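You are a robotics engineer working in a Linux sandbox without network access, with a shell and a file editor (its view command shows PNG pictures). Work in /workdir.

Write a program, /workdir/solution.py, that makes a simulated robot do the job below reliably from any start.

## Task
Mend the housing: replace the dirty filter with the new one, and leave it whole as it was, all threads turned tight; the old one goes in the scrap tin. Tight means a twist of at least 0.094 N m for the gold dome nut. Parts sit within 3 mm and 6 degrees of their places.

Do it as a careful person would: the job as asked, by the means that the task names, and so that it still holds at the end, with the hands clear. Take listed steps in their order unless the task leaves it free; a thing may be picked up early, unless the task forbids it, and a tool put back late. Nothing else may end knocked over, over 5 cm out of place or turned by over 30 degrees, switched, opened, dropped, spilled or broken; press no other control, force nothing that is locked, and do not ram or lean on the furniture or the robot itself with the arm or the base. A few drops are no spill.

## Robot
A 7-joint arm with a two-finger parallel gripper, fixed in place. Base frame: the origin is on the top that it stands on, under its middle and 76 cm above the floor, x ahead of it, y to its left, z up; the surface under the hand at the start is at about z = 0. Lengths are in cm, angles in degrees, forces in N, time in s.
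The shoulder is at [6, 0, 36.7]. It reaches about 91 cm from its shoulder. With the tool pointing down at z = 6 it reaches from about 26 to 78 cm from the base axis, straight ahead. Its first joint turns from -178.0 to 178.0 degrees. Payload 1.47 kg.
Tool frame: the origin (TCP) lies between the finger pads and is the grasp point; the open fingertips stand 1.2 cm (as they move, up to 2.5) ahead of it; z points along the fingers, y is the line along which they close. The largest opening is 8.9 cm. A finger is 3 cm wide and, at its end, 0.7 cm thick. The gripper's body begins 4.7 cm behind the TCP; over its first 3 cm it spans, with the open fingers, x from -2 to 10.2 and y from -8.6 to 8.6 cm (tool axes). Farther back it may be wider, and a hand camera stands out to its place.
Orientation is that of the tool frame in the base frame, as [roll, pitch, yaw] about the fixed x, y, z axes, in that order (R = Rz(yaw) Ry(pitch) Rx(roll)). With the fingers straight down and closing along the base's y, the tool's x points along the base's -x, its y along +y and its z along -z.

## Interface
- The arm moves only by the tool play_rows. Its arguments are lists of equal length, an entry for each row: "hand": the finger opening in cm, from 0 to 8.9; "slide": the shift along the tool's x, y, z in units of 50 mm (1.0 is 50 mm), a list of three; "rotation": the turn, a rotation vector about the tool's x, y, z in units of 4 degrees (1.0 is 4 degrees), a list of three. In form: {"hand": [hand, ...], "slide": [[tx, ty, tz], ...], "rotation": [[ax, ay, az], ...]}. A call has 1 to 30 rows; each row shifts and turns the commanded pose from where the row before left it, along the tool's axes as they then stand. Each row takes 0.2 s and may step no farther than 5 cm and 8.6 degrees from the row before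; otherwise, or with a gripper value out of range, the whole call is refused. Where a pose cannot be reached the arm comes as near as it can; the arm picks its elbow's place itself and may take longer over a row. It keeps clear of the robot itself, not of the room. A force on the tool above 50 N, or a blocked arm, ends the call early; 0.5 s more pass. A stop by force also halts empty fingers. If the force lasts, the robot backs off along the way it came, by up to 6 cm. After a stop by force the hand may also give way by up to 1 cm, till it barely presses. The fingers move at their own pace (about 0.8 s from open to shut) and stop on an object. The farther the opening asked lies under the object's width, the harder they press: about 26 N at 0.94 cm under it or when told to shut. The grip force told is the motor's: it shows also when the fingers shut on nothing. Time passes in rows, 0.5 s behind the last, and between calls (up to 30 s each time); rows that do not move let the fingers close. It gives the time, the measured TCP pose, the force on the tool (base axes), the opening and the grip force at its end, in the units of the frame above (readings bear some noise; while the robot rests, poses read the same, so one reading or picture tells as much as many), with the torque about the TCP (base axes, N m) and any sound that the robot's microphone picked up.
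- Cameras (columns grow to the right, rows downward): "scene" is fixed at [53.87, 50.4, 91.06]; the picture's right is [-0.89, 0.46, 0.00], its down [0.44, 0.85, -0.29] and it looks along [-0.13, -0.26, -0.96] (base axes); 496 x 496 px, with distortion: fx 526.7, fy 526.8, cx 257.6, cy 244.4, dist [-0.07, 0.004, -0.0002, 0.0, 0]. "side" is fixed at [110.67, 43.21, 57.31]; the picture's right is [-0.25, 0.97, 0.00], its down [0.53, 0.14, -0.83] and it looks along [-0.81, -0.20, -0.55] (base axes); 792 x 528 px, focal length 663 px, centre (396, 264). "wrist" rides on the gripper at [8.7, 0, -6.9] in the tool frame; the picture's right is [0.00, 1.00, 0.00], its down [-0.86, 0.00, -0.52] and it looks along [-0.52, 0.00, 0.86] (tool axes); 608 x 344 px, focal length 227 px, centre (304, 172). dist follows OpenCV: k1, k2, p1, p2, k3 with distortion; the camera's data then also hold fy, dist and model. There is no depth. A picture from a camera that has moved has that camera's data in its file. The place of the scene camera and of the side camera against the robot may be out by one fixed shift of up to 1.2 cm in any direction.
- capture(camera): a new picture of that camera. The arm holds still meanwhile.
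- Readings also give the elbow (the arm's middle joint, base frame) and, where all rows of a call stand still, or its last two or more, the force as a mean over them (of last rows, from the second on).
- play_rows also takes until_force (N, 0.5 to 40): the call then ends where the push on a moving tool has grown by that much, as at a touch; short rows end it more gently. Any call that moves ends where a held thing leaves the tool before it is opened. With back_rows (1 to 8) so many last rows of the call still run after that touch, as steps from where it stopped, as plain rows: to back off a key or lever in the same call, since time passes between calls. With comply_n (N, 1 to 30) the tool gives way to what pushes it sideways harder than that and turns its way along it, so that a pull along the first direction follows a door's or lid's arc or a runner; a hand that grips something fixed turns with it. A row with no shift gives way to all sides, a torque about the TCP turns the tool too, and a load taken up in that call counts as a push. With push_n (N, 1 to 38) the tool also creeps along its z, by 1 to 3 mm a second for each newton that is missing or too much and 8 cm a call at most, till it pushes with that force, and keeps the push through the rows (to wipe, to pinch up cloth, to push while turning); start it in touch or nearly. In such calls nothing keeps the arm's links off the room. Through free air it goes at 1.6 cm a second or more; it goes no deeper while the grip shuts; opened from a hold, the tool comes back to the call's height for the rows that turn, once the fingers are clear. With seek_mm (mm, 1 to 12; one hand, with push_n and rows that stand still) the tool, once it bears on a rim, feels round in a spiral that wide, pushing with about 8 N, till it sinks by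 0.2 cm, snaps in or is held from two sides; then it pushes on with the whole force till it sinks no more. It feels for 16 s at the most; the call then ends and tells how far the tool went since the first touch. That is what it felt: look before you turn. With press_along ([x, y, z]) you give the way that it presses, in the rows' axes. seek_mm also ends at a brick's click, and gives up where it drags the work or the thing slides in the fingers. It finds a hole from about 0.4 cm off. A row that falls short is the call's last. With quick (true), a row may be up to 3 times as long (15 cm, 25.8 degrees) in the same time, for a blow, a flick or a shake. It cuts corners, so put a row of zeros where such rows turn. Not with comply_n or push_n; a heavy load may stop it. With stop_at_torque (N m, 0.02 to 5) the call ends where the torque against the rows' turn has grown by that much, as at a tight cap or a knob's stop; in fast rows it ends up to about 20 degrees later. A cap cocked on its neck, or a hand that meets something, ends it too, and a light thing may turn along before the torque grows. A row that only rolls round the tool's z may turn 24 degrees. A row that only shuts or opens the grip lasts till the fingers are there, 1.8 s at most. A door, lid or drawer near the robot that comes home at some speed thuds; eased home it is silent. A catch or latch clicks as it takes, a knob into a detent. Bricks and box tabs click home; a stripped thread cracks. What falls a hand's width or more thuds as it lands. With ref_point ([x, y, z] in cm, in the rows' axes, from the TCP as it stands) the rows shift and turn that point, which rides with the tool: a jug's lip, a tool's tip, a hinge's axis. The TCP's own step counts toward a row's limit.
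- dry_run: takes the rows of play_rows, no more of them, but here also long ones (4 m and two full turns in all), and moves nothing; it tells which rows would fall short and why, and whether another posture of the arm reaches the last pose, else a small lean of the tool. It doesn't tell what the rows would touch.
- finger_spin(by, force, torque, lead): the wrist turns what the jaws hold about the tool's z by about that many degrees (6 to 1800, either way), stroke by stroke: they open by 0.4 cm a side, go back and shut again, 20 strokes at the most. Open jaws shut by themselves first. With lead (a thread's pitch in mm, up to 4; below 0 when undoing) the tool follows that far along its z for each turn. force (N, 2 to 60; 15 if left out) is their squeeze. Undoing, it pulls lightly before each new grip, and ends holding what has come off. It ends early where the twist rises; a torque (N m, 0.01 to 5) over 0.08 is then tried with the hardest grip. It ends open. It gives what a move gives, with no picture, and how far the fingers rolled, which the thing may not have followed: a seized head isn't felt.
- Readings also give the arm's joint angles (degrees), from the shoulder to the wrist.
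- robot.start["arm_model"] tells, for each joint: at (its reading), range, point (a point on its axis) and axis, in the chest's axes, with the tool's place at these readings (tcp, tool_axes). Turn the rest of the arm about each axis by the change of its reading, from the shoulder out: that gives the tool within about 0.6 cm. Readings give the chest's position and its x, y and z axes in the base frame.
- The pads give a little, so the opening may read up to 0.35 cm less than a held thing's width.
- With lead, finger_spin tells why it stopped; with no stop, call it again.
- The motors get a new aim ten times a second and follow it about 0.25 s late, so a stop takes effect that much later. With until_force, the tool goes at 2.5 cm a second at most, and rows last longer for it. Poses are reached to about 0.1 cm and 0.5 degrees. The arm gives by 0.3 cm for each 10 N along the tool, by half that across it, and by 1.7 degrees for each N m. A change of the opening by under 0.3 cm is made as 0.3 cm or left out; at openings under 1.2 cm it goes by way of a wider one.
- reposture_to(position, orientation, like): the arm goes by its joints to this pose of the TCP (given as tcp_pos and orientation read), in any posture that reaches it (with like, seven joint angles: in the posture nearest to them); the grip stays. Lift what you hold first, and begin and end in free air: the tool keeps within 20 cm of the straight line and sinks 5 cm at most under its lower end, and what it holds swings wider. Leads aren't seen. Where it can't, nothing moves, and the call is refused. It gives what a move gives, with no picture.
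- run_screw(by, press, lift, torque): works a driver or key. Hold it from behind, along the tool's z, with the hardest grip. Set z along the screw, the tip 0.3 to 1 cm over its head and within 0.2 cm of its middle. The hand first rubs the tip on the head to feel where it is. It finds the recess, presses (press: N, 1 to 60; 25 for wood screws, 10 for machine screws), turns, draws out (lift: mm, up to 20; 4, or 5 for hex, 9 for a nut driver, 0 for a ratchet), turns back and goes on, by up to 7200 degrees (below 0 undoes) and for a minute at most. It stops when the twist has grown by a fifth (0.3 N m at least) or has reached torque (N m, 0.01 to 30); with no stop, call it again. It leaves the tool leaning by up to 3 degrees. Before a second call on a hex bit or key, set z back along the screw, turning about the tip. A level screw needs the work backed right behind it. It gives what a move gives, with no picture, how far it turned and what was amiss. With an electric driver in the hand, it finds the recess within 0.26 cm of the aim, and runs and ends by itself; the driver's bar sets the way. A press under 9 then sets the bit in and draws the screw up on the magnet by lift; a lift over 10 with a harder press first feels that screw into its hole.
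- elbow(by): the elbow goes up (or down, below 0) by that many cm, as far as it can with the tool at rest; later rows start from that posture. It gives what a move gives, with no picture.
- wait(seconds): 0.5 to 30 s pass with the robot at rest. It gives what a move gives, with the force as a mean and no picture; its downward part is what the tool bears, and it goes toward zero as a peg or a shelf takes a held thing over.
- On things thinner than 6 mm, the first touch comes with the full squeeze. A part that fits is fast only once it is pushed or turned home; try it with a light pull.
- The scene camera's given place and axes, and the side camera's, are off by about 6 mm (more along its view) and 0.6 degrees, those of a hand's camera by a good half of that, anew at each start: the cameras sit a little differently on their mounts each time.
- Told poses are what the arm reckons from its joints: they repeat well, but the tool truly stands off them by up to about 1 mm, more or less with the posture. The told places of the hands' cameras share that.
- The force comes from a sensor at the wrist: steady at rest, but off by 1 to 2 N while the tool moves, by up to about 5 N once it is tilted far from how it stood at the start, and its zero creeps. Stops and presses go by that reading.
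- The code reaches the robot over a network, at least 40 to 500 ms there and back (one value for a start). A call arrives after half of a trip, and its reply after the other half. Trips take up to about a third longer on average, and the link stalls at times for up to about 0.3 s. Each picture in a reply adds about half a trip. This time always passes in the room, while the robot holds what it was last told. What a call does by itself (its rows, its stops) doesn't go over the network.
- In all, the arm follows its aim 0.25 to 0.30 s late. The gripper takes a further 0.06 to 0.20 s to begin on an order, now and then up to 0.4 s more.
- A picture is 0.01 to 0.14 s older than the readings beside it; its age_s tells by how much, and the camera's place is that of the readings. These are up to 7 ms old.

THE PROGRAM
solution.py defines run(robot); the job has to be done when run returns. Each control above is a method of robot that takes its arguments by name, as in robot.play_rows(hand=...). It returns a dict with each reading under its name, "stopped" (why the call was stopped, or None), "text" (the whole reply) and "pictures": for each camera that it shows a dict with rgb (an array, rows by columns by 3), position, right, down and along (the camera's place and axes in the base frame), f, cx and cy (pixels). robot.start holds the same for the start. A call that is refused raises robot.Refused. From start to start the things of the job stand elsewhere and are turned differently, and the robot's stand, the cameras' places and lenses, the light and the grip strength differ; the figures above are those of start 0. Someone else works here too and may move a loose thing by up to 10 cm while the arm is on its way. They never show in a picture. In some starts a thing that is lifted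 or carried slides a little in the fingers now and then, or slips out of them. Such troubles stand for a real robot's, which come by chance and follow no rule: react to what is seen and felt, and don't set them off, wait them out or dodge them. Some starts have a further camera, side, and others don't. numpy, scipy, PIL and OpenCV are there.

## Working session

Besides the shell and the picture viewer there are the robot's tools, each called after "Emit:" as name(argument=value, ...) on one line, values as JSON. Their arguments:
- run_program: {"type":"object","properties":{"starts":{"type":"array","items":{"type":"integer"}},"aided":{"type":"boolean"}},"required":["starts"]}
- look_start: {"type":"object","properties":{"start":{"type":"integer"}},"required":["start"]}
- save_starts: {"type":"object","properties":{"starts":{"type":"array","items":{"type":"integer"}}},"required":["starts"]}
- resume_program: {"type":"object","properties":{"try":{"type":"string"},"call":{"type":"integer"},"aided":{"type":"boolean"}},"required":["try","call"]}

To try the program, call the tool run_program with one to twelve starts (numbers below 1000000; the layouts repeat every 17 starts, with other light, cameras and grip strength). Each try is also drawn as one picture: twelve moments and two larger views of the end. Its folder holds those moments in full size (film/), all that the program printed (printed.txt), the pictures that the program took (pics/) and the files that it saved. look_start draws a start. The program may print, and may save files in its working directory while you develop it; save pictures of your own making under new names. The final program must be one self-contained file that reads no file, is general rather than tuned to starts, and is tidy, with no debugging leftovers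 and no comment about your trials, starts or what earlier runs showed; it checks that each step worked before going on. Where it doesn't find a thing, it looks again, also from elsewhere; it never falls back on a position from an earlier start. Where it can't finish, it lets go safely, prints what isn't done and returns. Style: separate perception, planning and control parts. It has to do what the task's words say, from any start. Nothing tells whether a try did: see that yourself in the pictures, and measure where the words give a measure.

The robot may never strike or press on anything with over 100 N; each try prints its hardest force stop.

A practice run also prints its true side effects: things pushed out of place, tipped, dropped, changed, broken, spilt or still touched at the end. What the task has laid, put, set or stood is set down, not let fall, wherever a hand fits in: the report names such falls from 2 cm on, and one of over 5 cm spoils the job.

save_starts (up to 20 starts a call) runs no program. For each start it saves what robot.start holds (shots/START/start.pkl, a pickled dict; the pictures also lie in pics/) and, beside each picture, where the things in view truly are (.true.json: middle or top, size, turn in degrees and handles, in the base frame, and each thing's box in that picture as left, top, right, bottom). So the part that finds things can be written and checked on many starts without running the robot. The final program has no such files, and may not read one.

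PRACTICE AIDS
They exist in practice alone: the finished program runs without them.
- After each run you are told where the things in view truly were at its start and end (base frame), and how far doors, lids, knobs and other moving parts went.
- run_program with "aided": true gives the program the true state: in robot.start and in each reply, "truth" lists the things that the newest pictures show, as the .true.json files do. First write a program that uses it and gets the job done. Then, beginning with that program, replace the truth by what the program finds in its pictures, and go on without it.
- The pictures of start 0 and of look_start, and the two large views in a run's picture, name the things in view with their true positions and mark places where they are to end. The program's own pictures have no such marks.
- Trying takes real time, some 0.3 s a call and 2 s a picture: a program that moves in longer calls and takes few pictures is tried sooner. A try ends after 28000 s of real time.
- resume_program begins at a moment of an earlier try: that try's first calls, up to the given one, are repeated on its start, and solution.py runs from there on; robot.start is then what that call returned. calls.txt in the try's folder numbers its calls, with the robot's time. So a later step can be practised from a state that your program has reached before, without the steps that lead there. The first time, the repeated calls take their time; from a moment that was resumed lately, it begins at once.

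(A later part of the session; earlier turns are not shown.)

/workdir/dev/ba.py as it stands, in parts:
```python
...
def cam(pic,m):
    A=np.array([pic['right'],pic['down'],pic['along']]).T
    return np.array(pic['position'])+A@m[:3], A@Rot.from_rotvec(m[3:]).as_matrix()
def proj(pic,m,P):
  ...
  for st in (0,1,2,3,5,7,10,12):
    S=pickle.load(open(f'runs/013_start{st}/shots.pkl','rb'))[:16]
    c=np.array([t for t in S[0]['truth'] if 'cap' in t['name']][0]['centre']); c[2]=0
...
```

View /workdir/v/a.png

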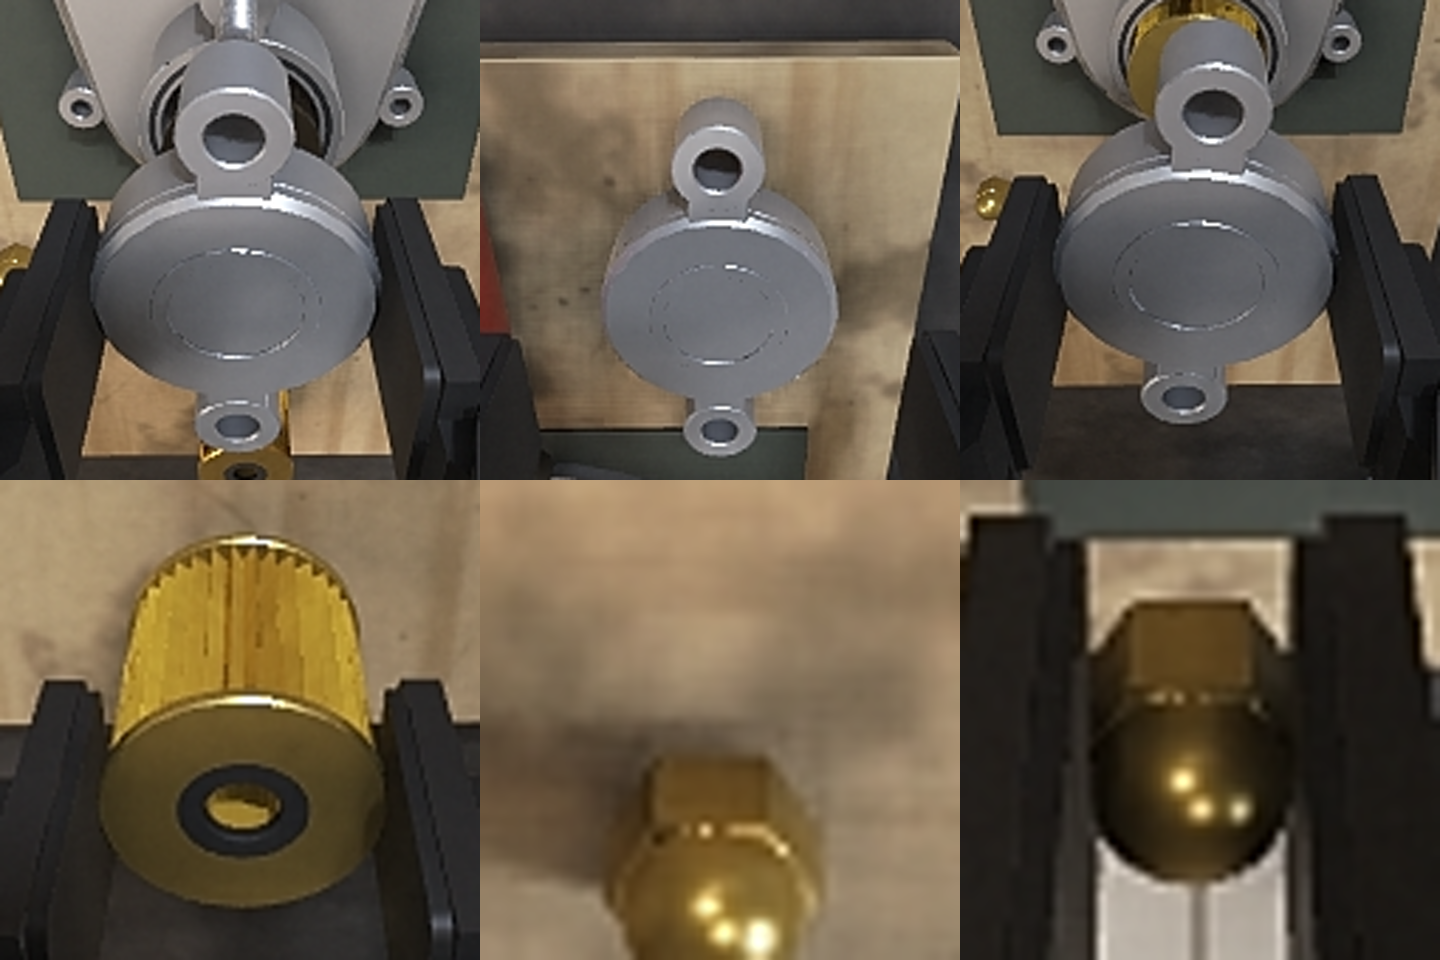

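```bash
cd /workdir; cat > src/0_head.py <<'E'
"""Replace the oil filter of an engine side cover.

The file has four parts: the shapes of the parts, perception, planning and control.
Lengths are in cm, angles in degrees, forces in N and torques in N m.
"""
from dataclasses import dataclass, field

import cv2
import numpy as np
from scipy.optimize import least_squares
from scipy.spatial.transform import Rotation


class Trouble(Exception):
    """A step did not work and cannot be put right."""


# ======================================================================================
# Geometry and the shapes of the parts
# ======================================================================================

UP = np.array([0.0, 0.0, 1.0])


def turn(axes, degrees):
    return Rotation.from_euler(axes, degrees, degrees=True).as_matrix()


def wrap(angle, period=360.0):
    return (angle + period / 2) % period - period / 2


def at_height(point, z):
    return np.array([point[0], point[1], z], float)


def apart(a, b):
    """Distance seen from above."""
    return float(np.hypot(a[0] - b[0], a[1] - b[1]))


@dataclass
class Pose:
    p: np.ndarray
    R: np.ndarray = field(default_factory=lambda: np.eye(3))

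    def __call__(self, points):
        return np.asarray(points, float) @ self.R.T + self.p

    def __matmul__(self, other):
        return Pose(self(other.p), self.R @ other.R)

    def inverse(self):
        return Pose(-self.R.T @ self.p, self.R.T)

    @property
    def yaw(self):
        return float(np.degrees(np.arctan2(self.R[1, 0], self.R[0, 0])))

    @property
    def tilt(self):
        return float(np.degrees(np.arccos(np.clip(self.R[2, 2], -1, 1))))


def ring(radius, z, count=32, x=0.0, phase=0.0):
    angles = np.radians(phase) + np.arange(count) * 2 * np.pi / count
    return np.c_[x + radius * np.cos(angles), radius * np.sin(angles), np.full(count, z)]


@dataclass
class Shape:
    """A part, with its origin in its middle and its z along its axis."""
    name: str
    solids: list          # the corner points of each convex piece
    circles: list         # (x, z, radius) of the round edges on its top
    gold: bool
    height: float
    radius: float         # of its footprint
    width: float          # between the fingers
    opening: float        # of the fingers that go round it
    hang: float           # of its middle under the TCP when it is held
    period: float         # the turn after which it can be gripped the same way; 0 if round


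# The cover's frame has its origin on the bore's axis, level with the tops of the seven
# bolt bosses, and its x toward the big dome.
BOSSES = np.array([(-1.2, 4.83, 0), (-1.2, -4.83, 0), (5.79, 6.21, 0), (5.79, -6.21, 0),
                   (14.0, 5.52, 0), (14.0, -5.52, 0), (16.8, 0, 0)])
BOSS_HOLE, BOSS_RADIUS = 0.33, 0.65
BOSS_HEIGHT = 2.7                      # over the bench
STUDS = (-3.6, 3.6)
BENCH_Z, BOARD_Z, MAT_Z, BORE_FLOOR_Z, CAP_SEAT_Z, NUT_SEAT_Z, CAP_TOP_Z, STUD_TOP_Z = (
    -2.7, -1.5, -1.3, 0.3, 3.1, 4.7, 4.75, 5.6)
TIN_FLOOR_Z, TIN_RIM_Z = -1.1, 1.5
PITCH = 0.125

NUT = Shape(
    "nut",
    [np.vstack([ring(0.75, -0.8, 6, phase=30), ring(0.75, 0.1, 6, phase=30)]
               + [ring(0.62 * np.cos(a), 0.18 + 0.62 * np.sin(a), 16)
                  for a in np.radians([0, 22, 44, 66, 85])])],
    [], gold=True, height=1.6, radius=0.8, width=1.3, opening=2.8, hang=1.9, period=60)
CAP = Shape(
    "cap",
    [np.vstack([ring(2.6, -0.8, 48), ring(2.6, 0.6, 48), ring(2.4, 0.85, 48)])]
    + [np.vstack([ring(0.9, -0.8, 24, x), ring(0.9, 0.8, 24, x)]) for x in STUDS],
    [(x, 0.8, r) for x in STUDS for r in (0.47, 0.9)],
    gold=False, height=1.6, radius=4.5, width=5.2, opening=7.0, hang=1.65, period=180)
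NEW_FILTER, OLD_FILTER = (
    Shape(name, [np.vstack([ring(1.9, -2.0, 48), ring(1.9, 2.0, 48)])],
          [(0, 2.0, 1.9), (0, 2.0, 0.85)],
          gold=gold, height=4.0, radius=1.9, width=3.8, opening=5.5, hang=3.4, period=0)
    for name, gold in (("new filter", True), ("dirty filter", False)))

E
cat > src/1_see.py <<'E'

# ======================================================================================
# Perception
# ======================================================================================

class View:
    """A picture and its camera. `mount` corrects the camera's told place and axes."""

    def __init__(self, picture, mount=np.zeros(6)):
        self.picture = picture
        self.rgb = picture["rgb"]
        red, green, blue = np.moveaxis(np.log(self.rgb.astype(np.float32) + 14), 2, 0)
        # Lightness, yellowness and redness: the last two do not depend on the light's strength.
        self.colour = np.dstack([(red + green + blue) / 3, green - blue, red - green])
        self.remount(mount)

    def remount(self, mount):
        axes = np.array([self.picture[k] for k in ("right", "down", "along")], float).T
        told = Pose(np.array(self.picture["position"], float), Rotation.from_matrix(axes).as_matrix())
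        self.camera = told @ Pose(mount[:3], Rotation.from_rotvec(mount[3:]).as_matrix())

    def project(self, points):
        pic = self.picture
        local = (points - self.camera.p) @ self.camera.R
        depth = np.maximum(local[..., 2], 1e-3)
        x, y = local[..., 0] / depth, local[..., 1] / depth
        if pic.get("dist") is not None:
            k1, k2, p1, p2, k3 = pic["dist"]
            r2 = np.minimum(x * x + y * y, 1.5)
            gain = 1 + r2 * (k1 + r2 * (k2 + r2 * k3))
            x, y = (x * gain + 2 * p1 * x * y + p2 * (r2 + 2 * x * x),
                    y * gain + 2 * p2 * x * y + p1 * (r2 + 2 * y * y))
        return np.stack([pic["cx"] - 0.5 + pic["f"] * x,
                         pic["cy"] - 0.5 + pic.get("fy", pic["f"]) * y], -1)

    def shows(self, points, margin=0):
        pixels = self.project(points)
        size = np.array(self.rgb.shape[1::-1])
        return np.all((pixels >= margin) & (pixels <= size - 1 - margin), -1)

    def sample(self, points, image):
        return read_pixels(image, self.project(points))


def read_pixels(image, pixels):
    pixels = np.clip(pixels, -10, 10000).astype(np.float32)
    return cv2.remap(image, pixels[..., 0], pixels[..., 1], cv2.INTER_LINEAR,
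                     borderMode=cv2.BORDER_REPLICATE)


def level_grid(centre, half, step):
    """A square of points on a level plane; rows run along y and columns along x."""
    count = int(round(half / step))
    x, y = np.meshgrid(*[np.arange(-count, count + 1) * step] * 2)
    return centre + np.stack([x, y, 0 * x], -1)


# ---- The cover, by its bolt bosses ---------------------------------------------------

def boss_likeness(view, grid, step):
    """How much each point of a level grid looks like the middle of a boss."""
    r = np.linalg.norm(level_grid(np.zeros(3), 0.88, step), axis=-1)
    soft = max(0.08, 1.5 * step)
    template = (np.clip((r - BOSS_HOLE) / soft + 0.5, 0, 1)
                * np.clip((BOSS_RADIUS - r) / soft + 0.5, 0, 1))
    mask = (r < 0.84).astype(np.float32)
    template = ((template - template[mask > 0].mean()) * mask).astype(np.float32)
    grey = view.sample(grid, view.rgb.astype(np.float32).mean(2))
    mean = cv2.filter2D(grey, -1, mask / mask.sum())
    variance = cv2.filter2D(grey * grey, -1, mask / mask.sum()) - mean * mean
    likeness = cv2.filter2D(grey, -1, template / np.linalg.norm(template))
    return likeness / np.sqrt((np.maximum(variance, 0) + 36) * mask.sum()) * view.shows(grid, 3)


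def search_cover(view, centre, half):
    """The best place for the pattern of bosses in a square, as (score, pose)."""
    grid = level_grid(centre, half, 0.1)
    likeness = np.maximum(boss_likeness(view, grid, 0.1), 0)
    likeness = cv2.blur(cv2.dilate(likeness, np.ones((5, 5))), (3, 3))[::2, ::2]
    grid, pad, size = grid[::2, ::2], 60, len(likeness)
    padded = np.pad(likeness, pad)
    middle = np.array([8.0, 0, 0])
    best = (0.0, None)
    for yaw in np.arange(-180, 180, 1.5):
        R = turn("z", yaw)
        shifts = np.rint((BOSSES - middle) @ R.T / 0.2).astype(int) + pad
        total = sum(padded[j:j + size, i:i + size] for i, j, _ in shifts) / len(BOSSES)
        if total.max() > best[0]:
            cell = np.unravel_index(total.argmax(), total.shape)
            best = (float(total.max()), Pose(grid[cell] - R @ middle, R))
    return best


def sight_bosses(view, cover, reach):
    """(boss, pixel) for each boss that shows within `reach` of where it is expected."""
    step, rim, sightings = 0.04, 22, []
    for boss in BOSSES:
        if not view.shows(cover(boss), 12):
            continue
        grid = level_grid(cover(boss), reach + rim * step, step)
        likeness = boss_likeness(view, grid, step)[rim:-rim, rim:-rim]
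        j, i = np.unravel_index(likeness.argmax(), likeness.shape)
        if likeness[j, i] < 0.62 or min(i, j) == 0 or max(i, j) == len(likeness) - 1:
            continue
        fine = [0.5 * (a - c) / (a - 2 * b + c - 1e-9)
                for a, b, c in (likeness[j, i - 1:i + 2], likeness[j - 1:j + 2, i])]
        sightings.append((boss, view.project(grid[j + rim, i + rim] + step * np.r_[fine, 0])))
    return sightings


def track_cover(view, cover, reach=0.7):
    """The cover's pose from one calibrated view, or None if too few bosses agree."""
    sightings = sight_bosses(view, cover, reach)
    if len(sightings) < 3:
        return None
    bosses, pixels = map(np.array, zip(*sightings))

    def pose(x):
        return Pose(at_height(x, cover.p[2]), turn("z", x[2]))

    fit = least_squares(lambda x: (view.project(pose(x)(bosses)) - pixels).ravel(),
                        [*cover.p[:2], cover.yaw], loss="soft_l1", f_scale=0.3)
    agreeing = np.linalg.norm(fit.fun.reshape(-1, 2), axis=1) < 1.0
    return pose(fit.x) if agreeing.sum() >= 3 else None


def calibrate(views, cover):
    """The hand camera's mount and the cover's pose that explain all views, or None."""
    def pose(x):
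        return Pose(x[6:9], turn("z", x[9]))

    def misses(x, sightings):
        rows = []
        for view, seen in zip(views, sightings):
            view.remount(x[:6])
            rows += [view.project(pose(x)(boss)) - pixel for boss, pixel in seen]
        return np.concatenate(rows + [x[:3] * 0.3, x[3:6] * 15])

    x = np.r_[np.zeros(6), cover.p, cover.yaw]
    for reach in (1.3, 0.6, 0.3):
        sightings = [sight_bosses(view, pose(x), reach) for view in views]
        if sum(map(len, sightings)) < 2.5 * len(views):
            return None
        x = least_squares(misses, x, args=(sightings,), loss="soft_l1", f_scale=0.3).x
        misses(x, sightings)
    confirmed = sum(len(seen) >= 2 for seen in sightings)
    return (x[:6], pose(x)) if confirmed >= len(views) - 1 else None


# ---- Loose parts, by their edges -----------------------------------------------------

def visible_edges(shape, pose, view):
    """Points on the part's edges in its own frame: places, tangents, and which are outline."""
    flat = [view.project(pose(solid)).astype(np.float32) for solid in shape.solids]
    hulls = [cv2.convexHull(f, returnPoints=False).ravel() for f in flat]
    places, tangents = [], []
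    for k, (solid, hull) in enumerate(zip(shape.solids, hulls)):
        corners = solid[np.r_[hull, hull[0]]]
        run = np.r_[0, np.cumsum(np.linalg.norm(np.diff(flat[k][np.r_[hull, hull[0]]], axis=0), axis=1))]
        count = int(np.clip(run[-1] / 3, 30, 80))
        for s in (np.arange(count) + 0.5) * run[-1] / count:
            i = min(np.searchsorted(run, s) - 1, len(hull) - 1)
            side = corners[i + 1] - corners[i]
            place = corners[i] + side * (s - run[i]) / (run[i + 1] - run[i] + 1e-9)
            pixel = tuple(map(float, view.project(pose(place))))
            if all(cv2.pointPolygonTest(flat[m][hulls[m]], pixel, False) < 0
                   for m in range(len(flat)) if m != k):
                places.append(place)
                tangents.append(side / np.linalg.norm(side))
    outline = len(places)
    eye = pose.inverse()(view.camera.p)
    for x, z, radius in shape.circles:
        if eye[2] - z > 0.15 * np.linalg.norm(eye):
            places += list(ring(radius, z, 20, x))
            tangents += list(ring(1, 0, 20, phase=90))
    return np.array(places), np.array(tangents), np.arange(len(places)) < outline


def edge_support(shape, edges, view, image, span, places, rotations):
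    """For each of many poses, how well the picture's edges follow the part's (0 to 1)."""
    points, tangents, outline = edges
    world = points @ rotations.transpose(0, 2, 1) + places[:, None]
    pixels = view.project(world)
    along = view.project(world + 0.05 * tangents @ rotations.transpose(0, 2, 1)) - pixels
    along *= span / (np.linalg.norm(along, axis=-1, keepdims=True) + 1e-9)
    outward = np.stack([along[..., 1], -along[..., 0]], -1)
    step = read_pixels(image, pixels - outward) - read_pixels(image, pixels + outward)
    drift = read_pixels(image, pixels - along) - read_pixels(image, pixels + along)
    weights = np.array([1.0, 1.5, 1.5], np.float32)
    strength = np.linalg.norm(step * weights, axis=-1) - np.linalg.norm(drift * weights, axis=-1)
    if shape.gold:
        strength = np.where(outline, 2.0 * step[..., 1] - np.abs(drift[..., 1]), strength)
    return np.mean(strength / (np.abs(strength) + 0.25), axis=1)


def fit_part(shape, views, guess, shift, twist, frame=np.eye(3), rounds=12):
    """Refine a part's pose till its edges lie on those in the pictures: (support, pose).

    `shift` and `twist` tell how far off the guess may be along and about the axes of `frame`.
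    """
    random = np.random.default_rng(0)
    spread = np.r_[shift, np.radians(twist)]
    free = spread > 0
    mean, scatter = np.zeros(free.sum()), np.eye(free.sum())

    def poses(samples):
        offsets = np.zeros((len(samples), 6))
        offsets[:, free] = samples * spread[free]
        return (guess.p + offsets[:, :3] @ frame.T,
                Rotation.from_rotvec(offsets[:, 3:] @ frame.T).as_matrix() @ guess.R)

    def best_pose():
        places, rotations = poses(mean[None])
        return Pose(places[0], rotations[0])

    for index in range(rounds):
        if index % 3 == 0:
            blur, span = (1.6, 2.2) if index == 0 else (0.7, 1.1)
            looks = [(visible_edges(shape, best_pose(), view), view,
                      cv2.GaussianBlur(view.colour, (0, 0), blur), span) for view in views]
        samples = random.multivariate_normal(mean, scatter, 100 * free.sum())
        support = np.mean([edge_support(shape, *look, *poses(samples)) for look in looks], axis=0)
        elite = samples[np.argsort(0.004 * (samples ** 2).sum(1) - support)[:len(samples) // 12]]
        mean, scatter = elite.mean(0), 0.25 * scatter + np.cov(elite.T)
    support = np.mean([edge_support(shape, *look, *poses(mean[None])) for look in looks])
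    return float(support), best_pose()

E
cat > dev/lib.py <<'E'
import glob,pickle
for _f in sorted(glob.glob('/workdir/src/*.py')): exec(compile(open(_f).read(),_f,'exec'))
def load(d): return pickle.load(open(d+'/shots.pkl','rb'))
def tru(s,n): return [t for t in s['truth'] if n in t['name']]
def draw(view,shape,pose,w=None,size=300,txt=''):
    P,_,o=visible_edges(shape,pose,view); uv=view.project(pose(P)); c=(uv.max(0)+uv.min(0))/2; w=w or (uv.max(0)-uv.min(0)).max()*0.7
    z=size/(2*w); M=np.array([[z,0,size/2-z*c[0]],[0,z,size/2-z*c[1]]])
    im=cv2.warpAffine(view.rgb[:,:,::-1],M,(size,size),flags=cv2.INTER_CUBIC)
    for (u,v),k in zip(uv@M[:,:2].T+M[:,2],o): cv2.circle(im,(int(round(u)),int(round(v))),1,(0,255,0) if k else (0,0,255),-1)
    cv2.putText(im,txt,(3,14),0,0.45,(255,0,255),1); return im
def sheet(ims,cols,fn='/workdir/v/a.png'):
    ims=list(ims)
    while len(ims)%cols: ims.append(np.zeros_like(ims[0]))
    cv2.imwrite(fn,np.vstack([np.hstack(ims[i:i+cols]) for i in range(0,len(ims),cols)]))
E
cat > dev/t1.py <<'E'
exec(open('/workdir/dev/lib.py').read())
import time
for st in range(17):
    s=pickle.load(open(f'shots/{st}/start.pkl','rb')); out=[]
    t=time.time()
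    for k,p in s['pictures'].items():
        sc,c=search_cover(View(p),np.array([45,0,2.7]),50); out.append(f"{k} {sc:.2f} {c.p[:2].round(1)} {c.yaw:.0f}")
    print(st,' | '.join(out),round(time.time()-t,1))
for st in (0,1,2,3,5,7,10,12):
    S=load(f'runs/013_start{st}'); V=[View(s['pictures']['wrist']) for s in S[:16]]
    a=search_cover(V[0],np.array([45,15,2.7]),35); b=search_cover(V[1],np.array([45,15,2.7]),35)
    t=time.time(); m,c=calibrate(V,b[1]); t=time.time()-t
    m2,c2=calibrate([V[i] for i in (0,1,2,5,7,10,11,12)],b[1])
    print(st,round(a[0],2),round(b[0],2),c.p.round(2),round(c.yaw,2),m[:3].round(2),'|',c2.p.round(2),m2[:3].round(2),round(t,1))
E
python3 dev/t1.py
```

```text
0 scene 0.70 [41.  19.8] 0 | wrist 0.61 [41.4 18.8] 0 | side 0.61 [42.8 19.6] 0 1.5
1 scene 0.77 [42.4 18.2] 0 | wrist 0.70 [41.2 19.2] 0 | side 0.61 [42.  19.6] 0 1.4
2 scene 0.40 [37.2 20.8] 0 | wrist 0.76 [41.  18.8] 0 | side 0.67 [42.2 19.6] 0 1.4
3 scene 0.33 [44.6 19.6] 0 | wrist 0.47 [41.  19.6] 0 | side 0.63 [40.2 18.4] 0 1.4
4 scene 0.77 [40.8 20.6] 0 | wrist 0.67 [41.4 19.4] 0 | side 0.58 [41.2 19.4] 0 1.4
5 scene 0.74 [41.4 20.2] 0 | wrist 0.51 [41.4 18.8] 0 | side 0.54 [43.2 20.2] 0 1.4
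6 scene 0.76 [40.2 20.2] 0 | wrist 0.71 [41.8 18.8] 0 | side 0.48 [41.8 20.6] 0 1.4
7 scene 0.68 [41.6 19.2] 0 | wrist 0.76 [41.  18.4] 0 | side 0.59 [40.4 19.8] 0 1.4
8 scene 0.41 [39.8 19.4] 0 | wrist 0.75 [41.6 18.4] 0 | side 0.65 [40.8 20. ] 0 1.4
9 scene 0.67 [40.2 18.8] 0 | wrist 0.64 [41.2 18.4] 0 | side 0.43 [39.4 20. ] 0 1.4
10 scene 0.75 [45.8  4.6] 0 | wrist 0.50 [46.8  4. ] 0 | side 0.47 [47.4  4.4] 0 1.4
11 scene 0.52 [39.8 20.2] 0 | wrist 0.61 [41.8 18.6] 0 | side 0.65 [40.8 20.2] 0 1.4
12 scene 0.71 [51.2 30.4] 0 | wrist 0.57 [51. 29.] 0 | side 0.51 [51.2 29.6] 0 1.4
13 scene 0.78 [41.6 17.6] 0 | wrist 0.45 [41.4 18.6] 0 | side 0.64 [41.4 19.2] 0 1.4
14 scene 0.72 [41.4 19.2] 0 | wrist 0.77 [41.6 19.2] 0 | side 0.64 [40.6 18.6] 0 1.4
15 scene 0.49 [40.4 19.2] -2 | wrist 0.63 [41.  18.8] 0 | side 0.65 [41.2 19. ] 0 1.5
16 scene 0.47 [43.  19.6] 0 | wrist 0.74 [41. 19.] 0 | side 0.74 [41.6 19. ] 0 1.4
0 0.75 0.7 [41.16 19.03  2.79] 0.1 [ 0.01  0.18 -0.65] | [41.17 19.02  2.77] [-0.04  0.18 -0.63] 2.5
1 0.76 0.71 [41.18 19.03  2.73] 0.05 [-0.44  0.01  0.05] | [41.18 19.02  2.72] [-0.44  0.01  0.06] 2.6
2 0.74 0.7 [41.19 19.    2.8 ] -0.02 [ 0.07 -0.12  0.26] | [41.18 18.99  2.78] [ 0.06 -0.12  0.25] 2.6
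3 0.68 0.65 [41.31 19.01  2.78] -0.02 [0.05 0.1  0.62] | [41.31 19.    2.75] [0.04 0.09 0.62] 2.4
5 0.69 0.68 [41.11 18.96  2.53] -0.04 [ 0.28 -0.22 -0.06] | [41.12 18.96  2.53] [ 0.23 -0.23 -0.06] 2.4
7 0.75 0.72 [41.11 19.02  2.73] 0.21 [ 0.28 -0.21  0.46] | [41.13 19.01  2.72] [ 0.24 -0.21  0.46] 2.6
10 0.75 0.7 [46.17  3.96  2.75] -0.01 [-0.21 -0.26 -0.93] | [46.17  3.96  2.75] [-0.22 -0.26 -0.93] 2.6
12 0.76 0.72 [51.1  29.03  2.71] -0.02 [-0.08  0.05  0.24] | [51.1  29.03  2.71] [-0.07  0.05  0.24] 2.4
```

```bash
cd /workdir; cat > dev/t2.py <<'E'
exec(open('/workdir/dev/lib.py').read())
import sys,time
def cal(S):
    V=[View(s['pictures']['wrist']) for s in S]; C=[]
    for s in S:
        t=tru(s,'side cover')
        if t: R=turn('z',t[0]['yaw']-180); C.append(Pose(at_height(t[0]['centre'],2.72)-R@[6.2,0,0],R))
        else: C.append(None)
    x=np.zeros(9)
    for reach in (1.0,0.3):
        O=[(v,c,sight_bosses(v,Pose(x[6:])@c,reach)) for v,c in zip(V,C) if c]
        def res(x):
            for v in V: v.remount(x[:6])
            return np.concatenate([v.project(c(b)+x[6:])-p for v,c,o in O for b,p in o]+[x[6:]*10])
        x=least_squares(res,x,loss='soft_l1',f_scale=0.3).x; res(x)
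    return V,x
if __name__=='__main__':
  S=load(sys.argv[1]); V,x=cal(S); print(x.round(3)); ims=[]; rng=np.random.default_rng(1)
  for sh,nm,idx,held in ((CAP,'cap',(12,17,31,32,52),0),(CAP,'cap',(14,15,16,34,35,36),1),(NEW_FILTER,'new',(1,24,25),0),(NEW_FILTER,'new',(27,28,29),1),(OLD_FILTER,'dirty',(18,19,31),0),(OLD_FILTER,'dirty',(21,22),1),(NUT,'nut',(2,7,38,39,45,46),0),(NUT,'nut',(4,5,9,41,42,48,49),1)):
    for i in idx:
        L=sorted(tru(S[i],nm),key=lambda t:apart(t['centre'],S[i]['tcp']['tcp_pos']))
        if not L: continue
        t=L[0]; c=np.array(t['centre'])+x[6:]; g=Pose(c+rng.normal(0,0.15,3)*[1,1,held*0.5],turn('z',t['yaw']+rng.normal(0,3)))
        t0=time.time()
        if held: sc,p=fit_part(sh,[V[i]],g,(0.2,0.2,0.15 if sh is not NUT else 0),(4,4,5 if sh.period else 0) if sh is not NUT else (0,0,10))
        else: sc,p=fit_part(sh,[V[i]],g,(0.3,0.3,0),(0,0,(15 if sh is NUT else 5) if sh.period else 0))
        print(nm,i,S[i]['tag'],round(sc,2),(p.p-c).round(2),'yaw',round(wrap(p.yaw-t['yaw'],sh.period or 1e-3),1),'tilt',round(p.tilt,1),t['tilt'],round(time.time()-t0,2))
        ims.append(draw(V[i],sh,p,size=220,txt=f'{i} {sc:.2f}'))
  sheet(ims,7)
E
python3 dev/t2.py runs/015_start23
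```

```text
[ 0.194 -0.295 -0.211  0.005  0.001  0.004  0.032 -0.054 -0.002]
cap 12 over cap 0.29 [ 0.05 -0.1   0.  ] yaw -0.2 tilt 0.0 0 0.19
cap 17 put cap 0.49 [ 0.05 -0.03  0.  ] yaw -0.2 tilt 0.0 0 0.21
cap 31 over cap 0.49 [ 0.02 -0.03  0.  ] yaw -0.1 tilt 0.0 0 0.17
cap 32 near cap 0.49 [ 0.02 -0.04  0.  ] yaw -0.3 tilt 0.0 0 0.19
cap 52 end 0.26 [-0.14 -0.01  0.  ] yaw -0.1 tilt 0.0 0 0.18
cap 14 held cap 0.27 [ 0.04 -0.06 -0.01] yaw -0.6 tilt 0.4 0 0.39
cap 15 lift cap 0.54 [-0.1  -0.04 -0.2 ] yaw -0.2 tilt 0.9 0 0.37
cap 16 carried cap 0.5 [-0.06 -0.03 -0.15] yaw -0.2 tilt 1.2 0 0.38
cap 34 lift cap 0.47 [-0.08 -0.06 -0.15] yaw -0.3 tilt 0.3 0 0.37
cap 35 x 0.55 [-0.07 -0.02 -0.15] yaw 0.1 tilt 0.7 0 0.38
cap 36 carried cap 0.53 [-0.02 -0.   -0.18] yaw 0.3 tilt 0.4 0 0.38
new 1 over 0.64 [ 0.02 -0.03  0.  ] yaw 0.0 tilt 0.0 0 0.06
new 24 over new 0.63 [ 0.02 -0.03  0.  ] yaw 0.0 tilt 0.0 0 0.06
new 25 near new 0.64 [ 0.01 -0.02  0.  ] yaw -0.0 tilt 0.0 0 0.07
new 27 lift new 0.63 [-0.19 -0.   -0.13] yaw -0.0 tilt 2.2 0 0.19
new 28 x 0.62 [-0.09 -0.   -0.12] yaw -0.0 tilt 1.2 0 0.18
new 29 carried new 0.63 [-0.11 -0.07 -0.1 ] yaw 0.0 tilt 1.1 0 0.19
dirty 18 over dirty 0.39 [ 0.11 -0.02  0.  ] yaw 0.0 tilt 0.0 0 0.07
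dirty 19 near dirty 0.4 [ 0.1 -0.   0. ] yaw -0.0 tilt 0.0 0 0.07
dirty 31 over cap 0.63 [-0.05 -0.11  0.  ] yaw -0.0 tilt 0.0 0 0.07
dirty 21 lift dirty 0.53 [-0.35 -0.01 -0.37] yaw -0.0 tilt 1.5 0 0.2
dirty 22 carried dirty 0.58 [-0.15 -0.06 -0.22] yaw -0.0 tilt 1.2 0 0.19
nut 2 over nut 0.59 [-0.02 -0.02  0.  ] yaw -27.5 tilt 0.0 0 0.04
nut 7 over nut 0.67 [-0.08 -0.1   0.  ] yaw -29.3 tilt 0.0 0 0.04
nut 38 over nut 0.64 [-0.05 -0.06  0.  ] yaw -26.4 tilt 0.0 0 0.04
nut 39 near nut 0.62 [-0.06 -0.    0.  ] yaw 26.1 tilt 0.0 0 0.04
nut 45 over nut 0.62 [-0.04 -0.04  0.  ] yaw -27.2 tilt 0.0 0 0.04
nut 46 near nut 0.63 [-0.05 -0.01  0.  ] yaw -29.3 tilt 0.0 0 0.04
nut 4 lift nut 0.41 [-0.02  0.02  0.  ] yaw 11.0 tilt 0.0 0 0.04
nut 5 carried nut 0.5 [-0.04 -0.13 -0.08] yaw -8.2 tilt 0.0 1 0.04
nut 9 lift nut 0.46 [ 0.14  0.09 -0.18] yaw 22.1 tilt 0.0 1 0.04
nut 41 lift nut 0.47 [-0.01 -0.11 -0.09] yaw 14.4 tilt 0.0 0 0.04
nut 42 carried nut 0.54 [-0.06 -0.06 -0.03] yaw -4.4 tilt 0.0 0 0.04
nut 48 lift nut 0.52 [ 0.03 -0.03 -0.01] yaw -15.6 tilt 0.0 0 0.04
nut 49 carried nut 0.52 [-0.   -0.03  0.  ] yaw -6.3 tilt 0.0 0 0.04
```

View /workdir/v/a.png

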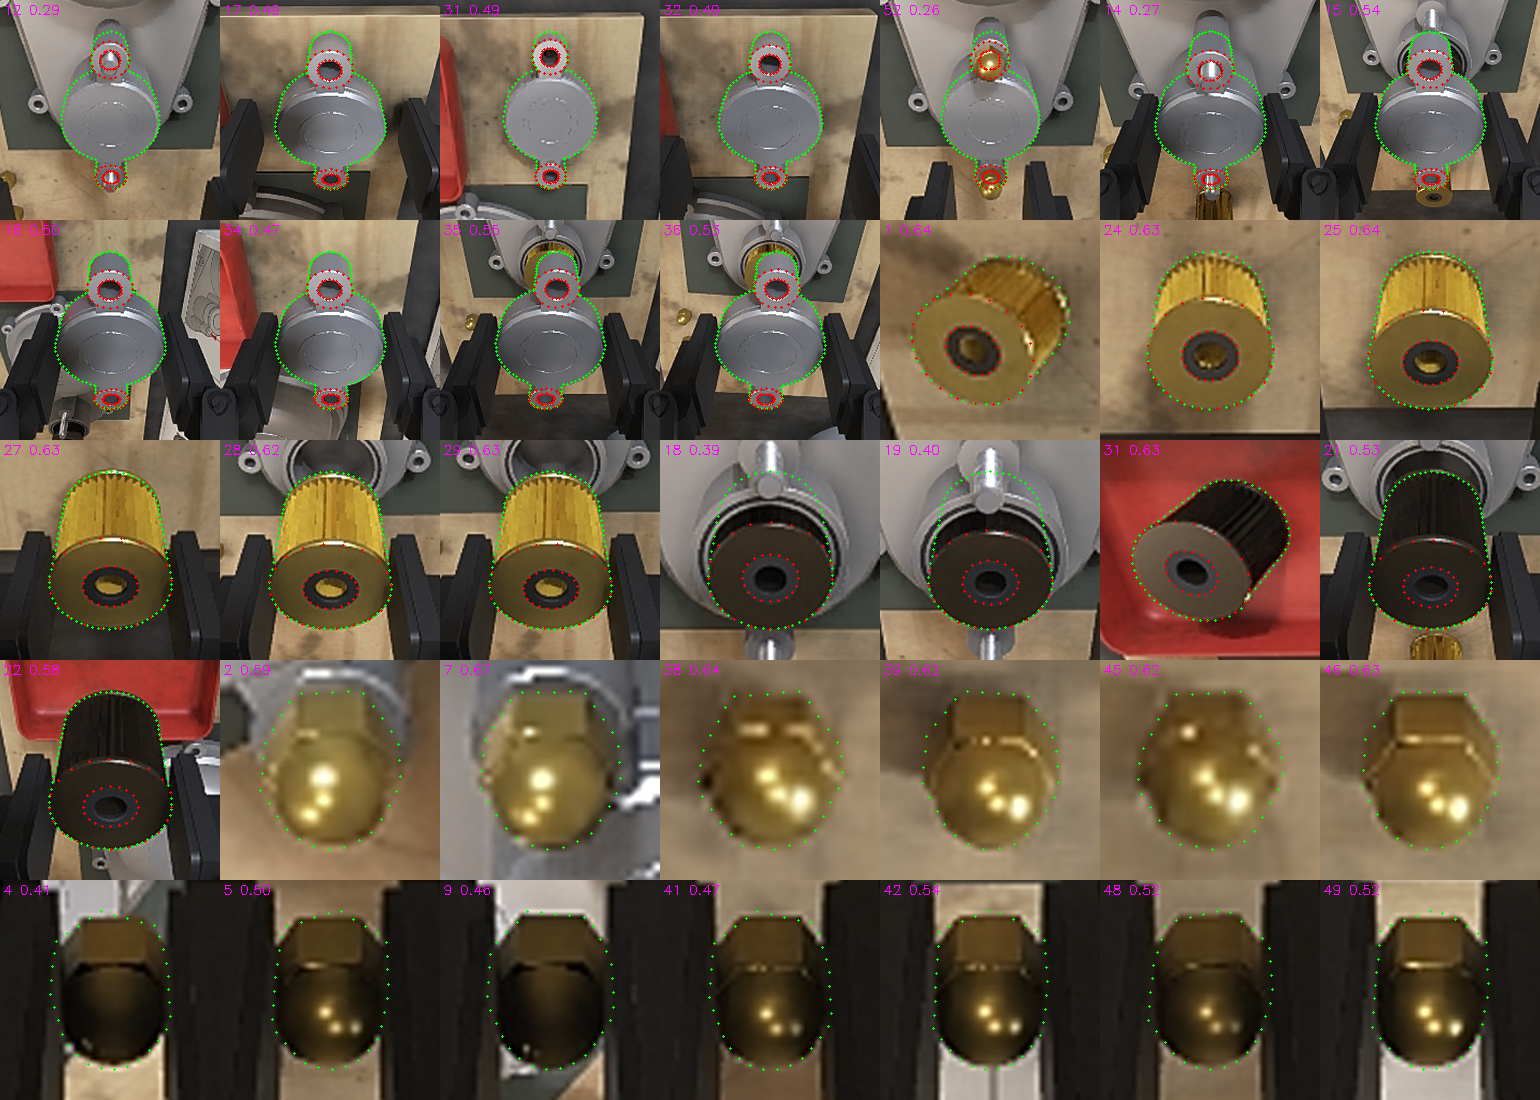

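```bash
cd /workdir; cat > dev/t3.py <<'E'
exec(open('/workdir/dev/lib.py').read())
import glob
for d in sorted(glob.glob('runs/01[356]_start*')):
    try: S=load(d)
    except: continue
    s=S[1] if '016' not in d else S[0]; v=View(s['pictures']['wrist']); 
    if not tru(s,'parts board') or not tru(s,'new'): continue
    b=np.array(tru(s,'parts board')[0]['centre']); f=np.array(tru(s,'new')[0]['centre'])
    im=cv2.GaussianBlur(v.rgb.astype(np.float32),(0,0),1)
    W=v.sample(level_grid(at_height(b+[-17,0,0],1.2),7.5,0.2),im).reshape(-1,3); G=v.sample(f+ring(1.35,2.0)[None],im)[0]
    q=lambda x:np.percentile(x,[10,50,90]).round(2)
    print(d[5:],'wood',np.median(W,0).round(),'B/G',q(W[:,2]/W[:,1]),'G/R',q(W[:,1]/W[:,0]),'gold',np.median(G,0).round(),q(G[:,2]/G[:,1]))
E
python3 dev/t3.py; cat runs/015_start23/log.txt | cut -c1-100 | grep -E "nut|spun|off" | head -20
```

```text
013_start0 wood [162. 128.  91.] B/G [0.64 0.71 0.74] G/R [0.75 0.8  0.82] gold [152. 114.  52.] [0.44 0.46 0.49]
013_start1 wood [143. 111.  77.] B/G [0.64 0.7  0.72] G/R [0.75 0.78 0.8 ] gold [129.  97.  44.] [0.44 0.45 0.47]
013_start10 wood [163. 142. 113.] B/G [0.72 0.79 0.81] G/R [0.83 0.88 0.91] gold [136. 114.  65.] [0.51 0.64 0.77]
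013_start12 wood [143. 113.  77.] B/G [0.62 0.69 0.7 ] G/R [0.77 0.8  0.83] gold [130.  99.  46.] [0.43 0.46 0.51]
013_start2 wood [153. 120.  87.] B/G [0.65 0.72 0.74] G/R [0.75 0.8  0.83] gold [152. 113.  51.] [0.44 0.45 0.47]
013_start3 wood [141. 118.  88.] B/G [0.64 0.75 0.76] G/R [0.82 0.85 0.88] gold [122. 100.  50.] [0.48 0.5  0.51]
013_start5 wood [140. 111.  80.] B/G [0.69 0.72 0.74] G/R [0.77 0.8  0.82] gold [106.  80.  37.] [0.44 0.48 0.5 ]
013_start7 wood [160. 122.  85.] B/G [0.66 0.69 0.71] G/R [0.73 0.77 0.78] gold [132.  95.  44.] [0.43 0.48 0.52]
015_start18 wood [150. 124.  92.] B/G [0.67 0.74 0.76] G/R [0.79 0.84 0.87] gold [141. 111.  53.] [0.46 0.48 0.5 ]
015_start19 wood [149. 123.  91.] B/G [0.68 0.74 0.76] G/R [0.8  0.83 0.86] gold [135. 107.  54.] [0.47 0.54 0.63]
015_start23 wood [147. 124.  96.] B/G [0.67 0.76 0.78] G/R [0.8  0.85 0.87] gold [127. 100.  49.] [0.39 0.5  0.67]
015_start25 wood [139. 115.  85.] B/G [0.65 0.74 0.76] G/R [0.8  0.83 0.86] gold [126.  98.  47.] [0.37 0.48 0.66]
015_start26 wood [160. 132.  95.] B/G [0.65 0.72 0.74] G/R [0.79 0.83 0.88] gold [127. 102.  49.] [0.46 0.51 0.59]
015_start28 wood [132. 105.  76.] B/G [0.68 0.73 0.74] G/R [0.78 0.81 0.83] gold [126.  98.  46.] [0.46 0.47 0.49]
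016_start35 wood [149. 130. 101.] B/G [0.67 0.76 0.79] G/R [0.82 0.88 0.9 ] gold [131. 112.  64.] [0.49 0.61 0.71]
016_start38 wood [167. 140.  99.] B/G [0.63 0.72 0.74] G/R [0.78 0.84 0.87] gold [205. 175.  86.] [0.48 0.51 0.54]
016_start40 wood [163. 143. 112.] B/G [0.72 0.78 0.8 ] G/R [0.84 0.88 0.92] gold [137. 115.  60.] [0.5  0.51 0.53]
016_start42 wood [170. 128.  89.] B/G [0.62 0.69 0.71] G/R [0.72 0.76 0.81] gold [143. 100.  46.] [0.41 0.45 0.54]
016_start49 wood [184. 160. 121.] B/G [0.69 0.76 0.78] G/R [0.82 0.87 0.92] gold [151. 123.  60.] [0.48 0.49 0.51]
016_start50 wood [147. 119.  88.] B/G [0.67 0.74 0.76] G/R [0.77 0.82 0.84] gold [143. 111.  55.] [0.46 0.5  0.62]
016_start52 wood [185. 158. 119.] B/G [0.73 0.76 0.79] G/R [0.82 0.85 0.89] gold [176. 145.  76.] [0.49 0.52 0.6 ]
016_start55 wood [158. 128.  92.] B/G [0.66 0.73 0.74] G/R [0.78 0.82 0.83] gold [208. 172.  84.] [0.47 0.5  0.53]
over 6.2 [47.15, 21.02, 35.99] -90 8.88  | nut [44.8, 19.0, 8.2] y180 t0 ; nut [37.6, 19.0, 8.2] y18
over 8.6 [37.2, 21.02, 26.01] -90 8.88  | nut [44.8, 19.0, 8.2] y180 t0 ; nut [37.6, 19.0, 8.2] y180
over nut 16.2 [37.64, 18.98, 14.98] -210 2.61  | nut [44.8, 19.0, 8.2] y180 t0 ; nut [37.6, 19.0, 8.
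it has come off its thread and is still held -360.0
off 185.6 [37.49, 18.96, 11.36] 50 1.29 it has come off its thread and is still  | nut [44.7, 19.0, 
lift nut 187.4 [37.49, 18.9, 14.41] 42 1.29  | nut [44.7, 19.0, 8.2] y180 t0 ; nut [37.5, 18.9, 12.5
carried nut 195.6 [32.21, 27.54, 15.0] -90 1.29  | nut [44.7, 19.0, 8.2] y180 t0 ; nut [32.2, 27.6, 
put nut 202.0 [32.19, 27.47, 3.91] -90 2.64  | nut [44.7, 19.0, 8.2] y180 t0 ; nut [32.2, 27.5, 2.0]
over nut 208.5 [44.8, 18.96, 14.98] -210 2.64  | nut [44.7, 19.0, 8.2] y180 t0 ; nut [32.2, 27.5, 2.
it has come off its thread and is still held -360.0
off 377.2 [44.64, 18.92, 11.42] 40 1.29 it has come off its thread and is still  | nut [44.6, 18.9, 
lift nut 379.0 [44.59, 18.93, 14.42] 32 1.29  | nut [44.6, 18.9, 12.5] y-118 t1 ; nut [32.2, 27.5, 2
carried nut 387.0 [28.17, 27.54, 15.02] -90 1.29  | nut [28.2, 27.5, 13.1] y120 t1 ; nut [32.2, 27.5
put nut 393.5 [28.21, 27.52, 3.92] -90 2.64  | nut [28.2, 27.5, 2.0] y120 t0 ; nut [32.2, 27.5, 2.0]
over cap 400.7 [41.17, 18.99, 15.02] -180 6.99  | nut [28.2, 27.5, 2.0] y120 t0 ; nut [32.2, 27.5, 2
near cap 402.6 [40.94, 18.93, 11.2] -180 6.99  | nut [28.2, 27.5, 2.0] y120 t0 ; nut [32.2, 27.5, 2.
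held cap 408.6 [40.97, 18.96, 8.25] -180 5.19  | nut [28.2, 27.5, 2.0] y120 t0 ; nut [32.2, 27.5, 2.
lift cap 410.9 [40.98, 18.99, 12.25] -180 5.19  | nut [28.2, 27.5, 2.0] y120 t0 ; nut [32.2, 27.5, 2
carried cap 415.1 [64.23, 13.35, 14.81] -180 5.19  | nut [28.2, 27.5, 2.0] y120 t0 ; nut [32.2, 27.5
put cap 421.8 [64.17, 13.4, 3.64] -180 7.05  | nut [28.2, 27.5, 2.0] y120 t0 ; nut [32.2, 27.5, 2.0]
```

```bash
cd /workdir; python3 - <<'E'
s=open('src/1_see.py').read()
a=s.index("        red, green, blue = np.moveaxis"); b=s.index("        self.remount(mount)")
s=s[:a]+'''        red, green, blue = np.moveaxis(self.rgb.astype(np.float32), 2, 0)
        light = (red + green + blue) / 3
        # Lightness, goldness (about nil on wood) and redness, for the light around each pixel.
        self.colour = np.dstack([light, 2.5 * (0.73 * green - blue), 1.5 * (red - green)])
        self.colour /= cv2.GaussianBlur(light, (0, 0), 8)[..., None] + 20
'''+s[b:]
s=s.replace('''    weights = np.array([1.0, 1.5, 1.5], np.float32)
    strength = np.linalg.norm(step * weights, axis=-1) - np.linalg.norm(drift * weights, axis=-1)
''','''    strength = np.linalg.norm(step, axis=-1) - np.linalg.norm(drift, axis=-1)
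''').replace("2.0 * step[..., 1] - np.abs(drift[..., 1])","step[..., 1] + 0.3 * strength").replace("+ 0.25), axis=1)","+ 0.3), axis=1)")
open('src/1_see.py','w').write(s)
E
cat > dev/t4.py <<'E'
exec(open('/workdir/dev/t2.py').read().split("if __name__")[0])
from scipy.optimize import minimize
D=[]
for d in ('runs/015_start23','runs/015_start26'):
    S=load(d); V,x=cal(S); D.append((S,V,x))
def mk(kind,q):
    if kind=='cap': return Shape('cap',[np.vstack([ring(q[0],-0.8,48),ring(q[0],q[1],48),ring(q[2],q[3],48)])]+[np.vstack([ring(q[4],-0.8,24,x),ring(q[4],q[5],24,x)]) for x in STUDS],[(x,q[5],r) for x in STUDS for r in (q[6],q[4])],False,1.6,4.5,5.2,7,1.6,180)
    if kind=='new': return Shape('f',[np.vstack([ring(q[0],q[1],48),ring(q[0],q[2],48)])],[(0,q[2],q[0]),(0,q[4],q[3])],True,4,1.9,3.8,5,3,0)
    if kind=='nut': return Shape('n',[np.vstack([ring(q[0],-0.8,6,phase=30),ring(q[0],q[1],6,phase=30)]+[ring(q[2]*np.cos(a),q[3]+q[2]*np.sin(a),16) for a in np.radians([0,22,44,66,85])])],[],True,1.6,.8,1.3,3,1.9,60)
for kind,q,idx,z in (('cap',[2.6,.6,2.4,.85,.9,.8,.47],(17,31,32,33),2.0),('new',[1.9,-2,2,.85,2.0],(1,24,25,26),3.2),('nut',[.75,.1,.62,.18],(6,11,38,39,45,46),2.0)):
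    q=np.array(q,float)
    for it in range(3):
        P=[]
        for S,V,x in D:
            for i in idx:
                t=sorted(tru(S[i],kind),key=lambda t:apart(t['centre'],S[i]['tcp']['tcp_pos']))[0]
                sc,p=fit_part(mk(kind,q),[V[i]],Pose(at_height(t['centre'],z)+x[6:],turn('z',t['yaw']+30*(kind=='nut'))),(.15,.15,0),(0,0,5*(kind!='new'))); P.append((V[i],p,cv2.GaussianBlur(V[i].colour,(0,0),0.7),sc,p.p-t['centre']-x[6:]))
        def f(q):
            sh=mk(kind,q); return -np.mean([edge_support(sh,visible_edges(sh,p,v),v,im,1.1,p.p[None],p.R[None]) for v,p,im,_,_ in P])
        for k in range(len(q)):
            c=np.arange(-4,5)*0.025; y=[f(q+np.eye(len(q))[k]*d) for d in c]; j=int(np.clip(np.argmin(y),2,6)); co=np.polyfit(c[j-2:j+3],y[j-2:j+3],2)
            q[k]+=np.clip(-co[1]/2/co[0],-.1,.1) if co[0]>0 else 0
        print(kind,q.round(3),round(f(q),3),np.mean([p[4] for p in P],0).round(2))
E
python3 dev/t4.py
```

```text
cap [2.571 0.6   2.456 0.853 0.878 0.771 0.444] -0.506 [ 0.07 -0.04  0.  ]
cap [2.569 0.555 2.452 0.854 0.883 0.76  0.445] -0.51 [ 0.06 -0.04  0.  ]
cap [2.578 0.54  2.444 0.856 0.885 0.753 0.445] -0.512 [ 0.06 -0.04  0.  ]
new [ 1.856 -1.95   1.962  0.839  2.031] -0.578 [ 0.06 -0.   -0.  ]
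new [ 1.863 -1.899  1.966  0.84   2.011] -0.582 [ 0.04 -0.   -0.  ]
new [ 1.857 -1.799  1.956  0.843  1.981] -0.585 [ 0.03 -0.   -0.  ]
nut [0.708 0.043 0.603 0.181] -0.551 [-0.03  0.03  0.  ]
nut [0.711 0.018 0.602 0.179] -0.553 [-0.03  0.03  0.  ]
nut [0.714 0.009 0.601 0.178] -0.553 [-0.03  0.03  0.  ]
```

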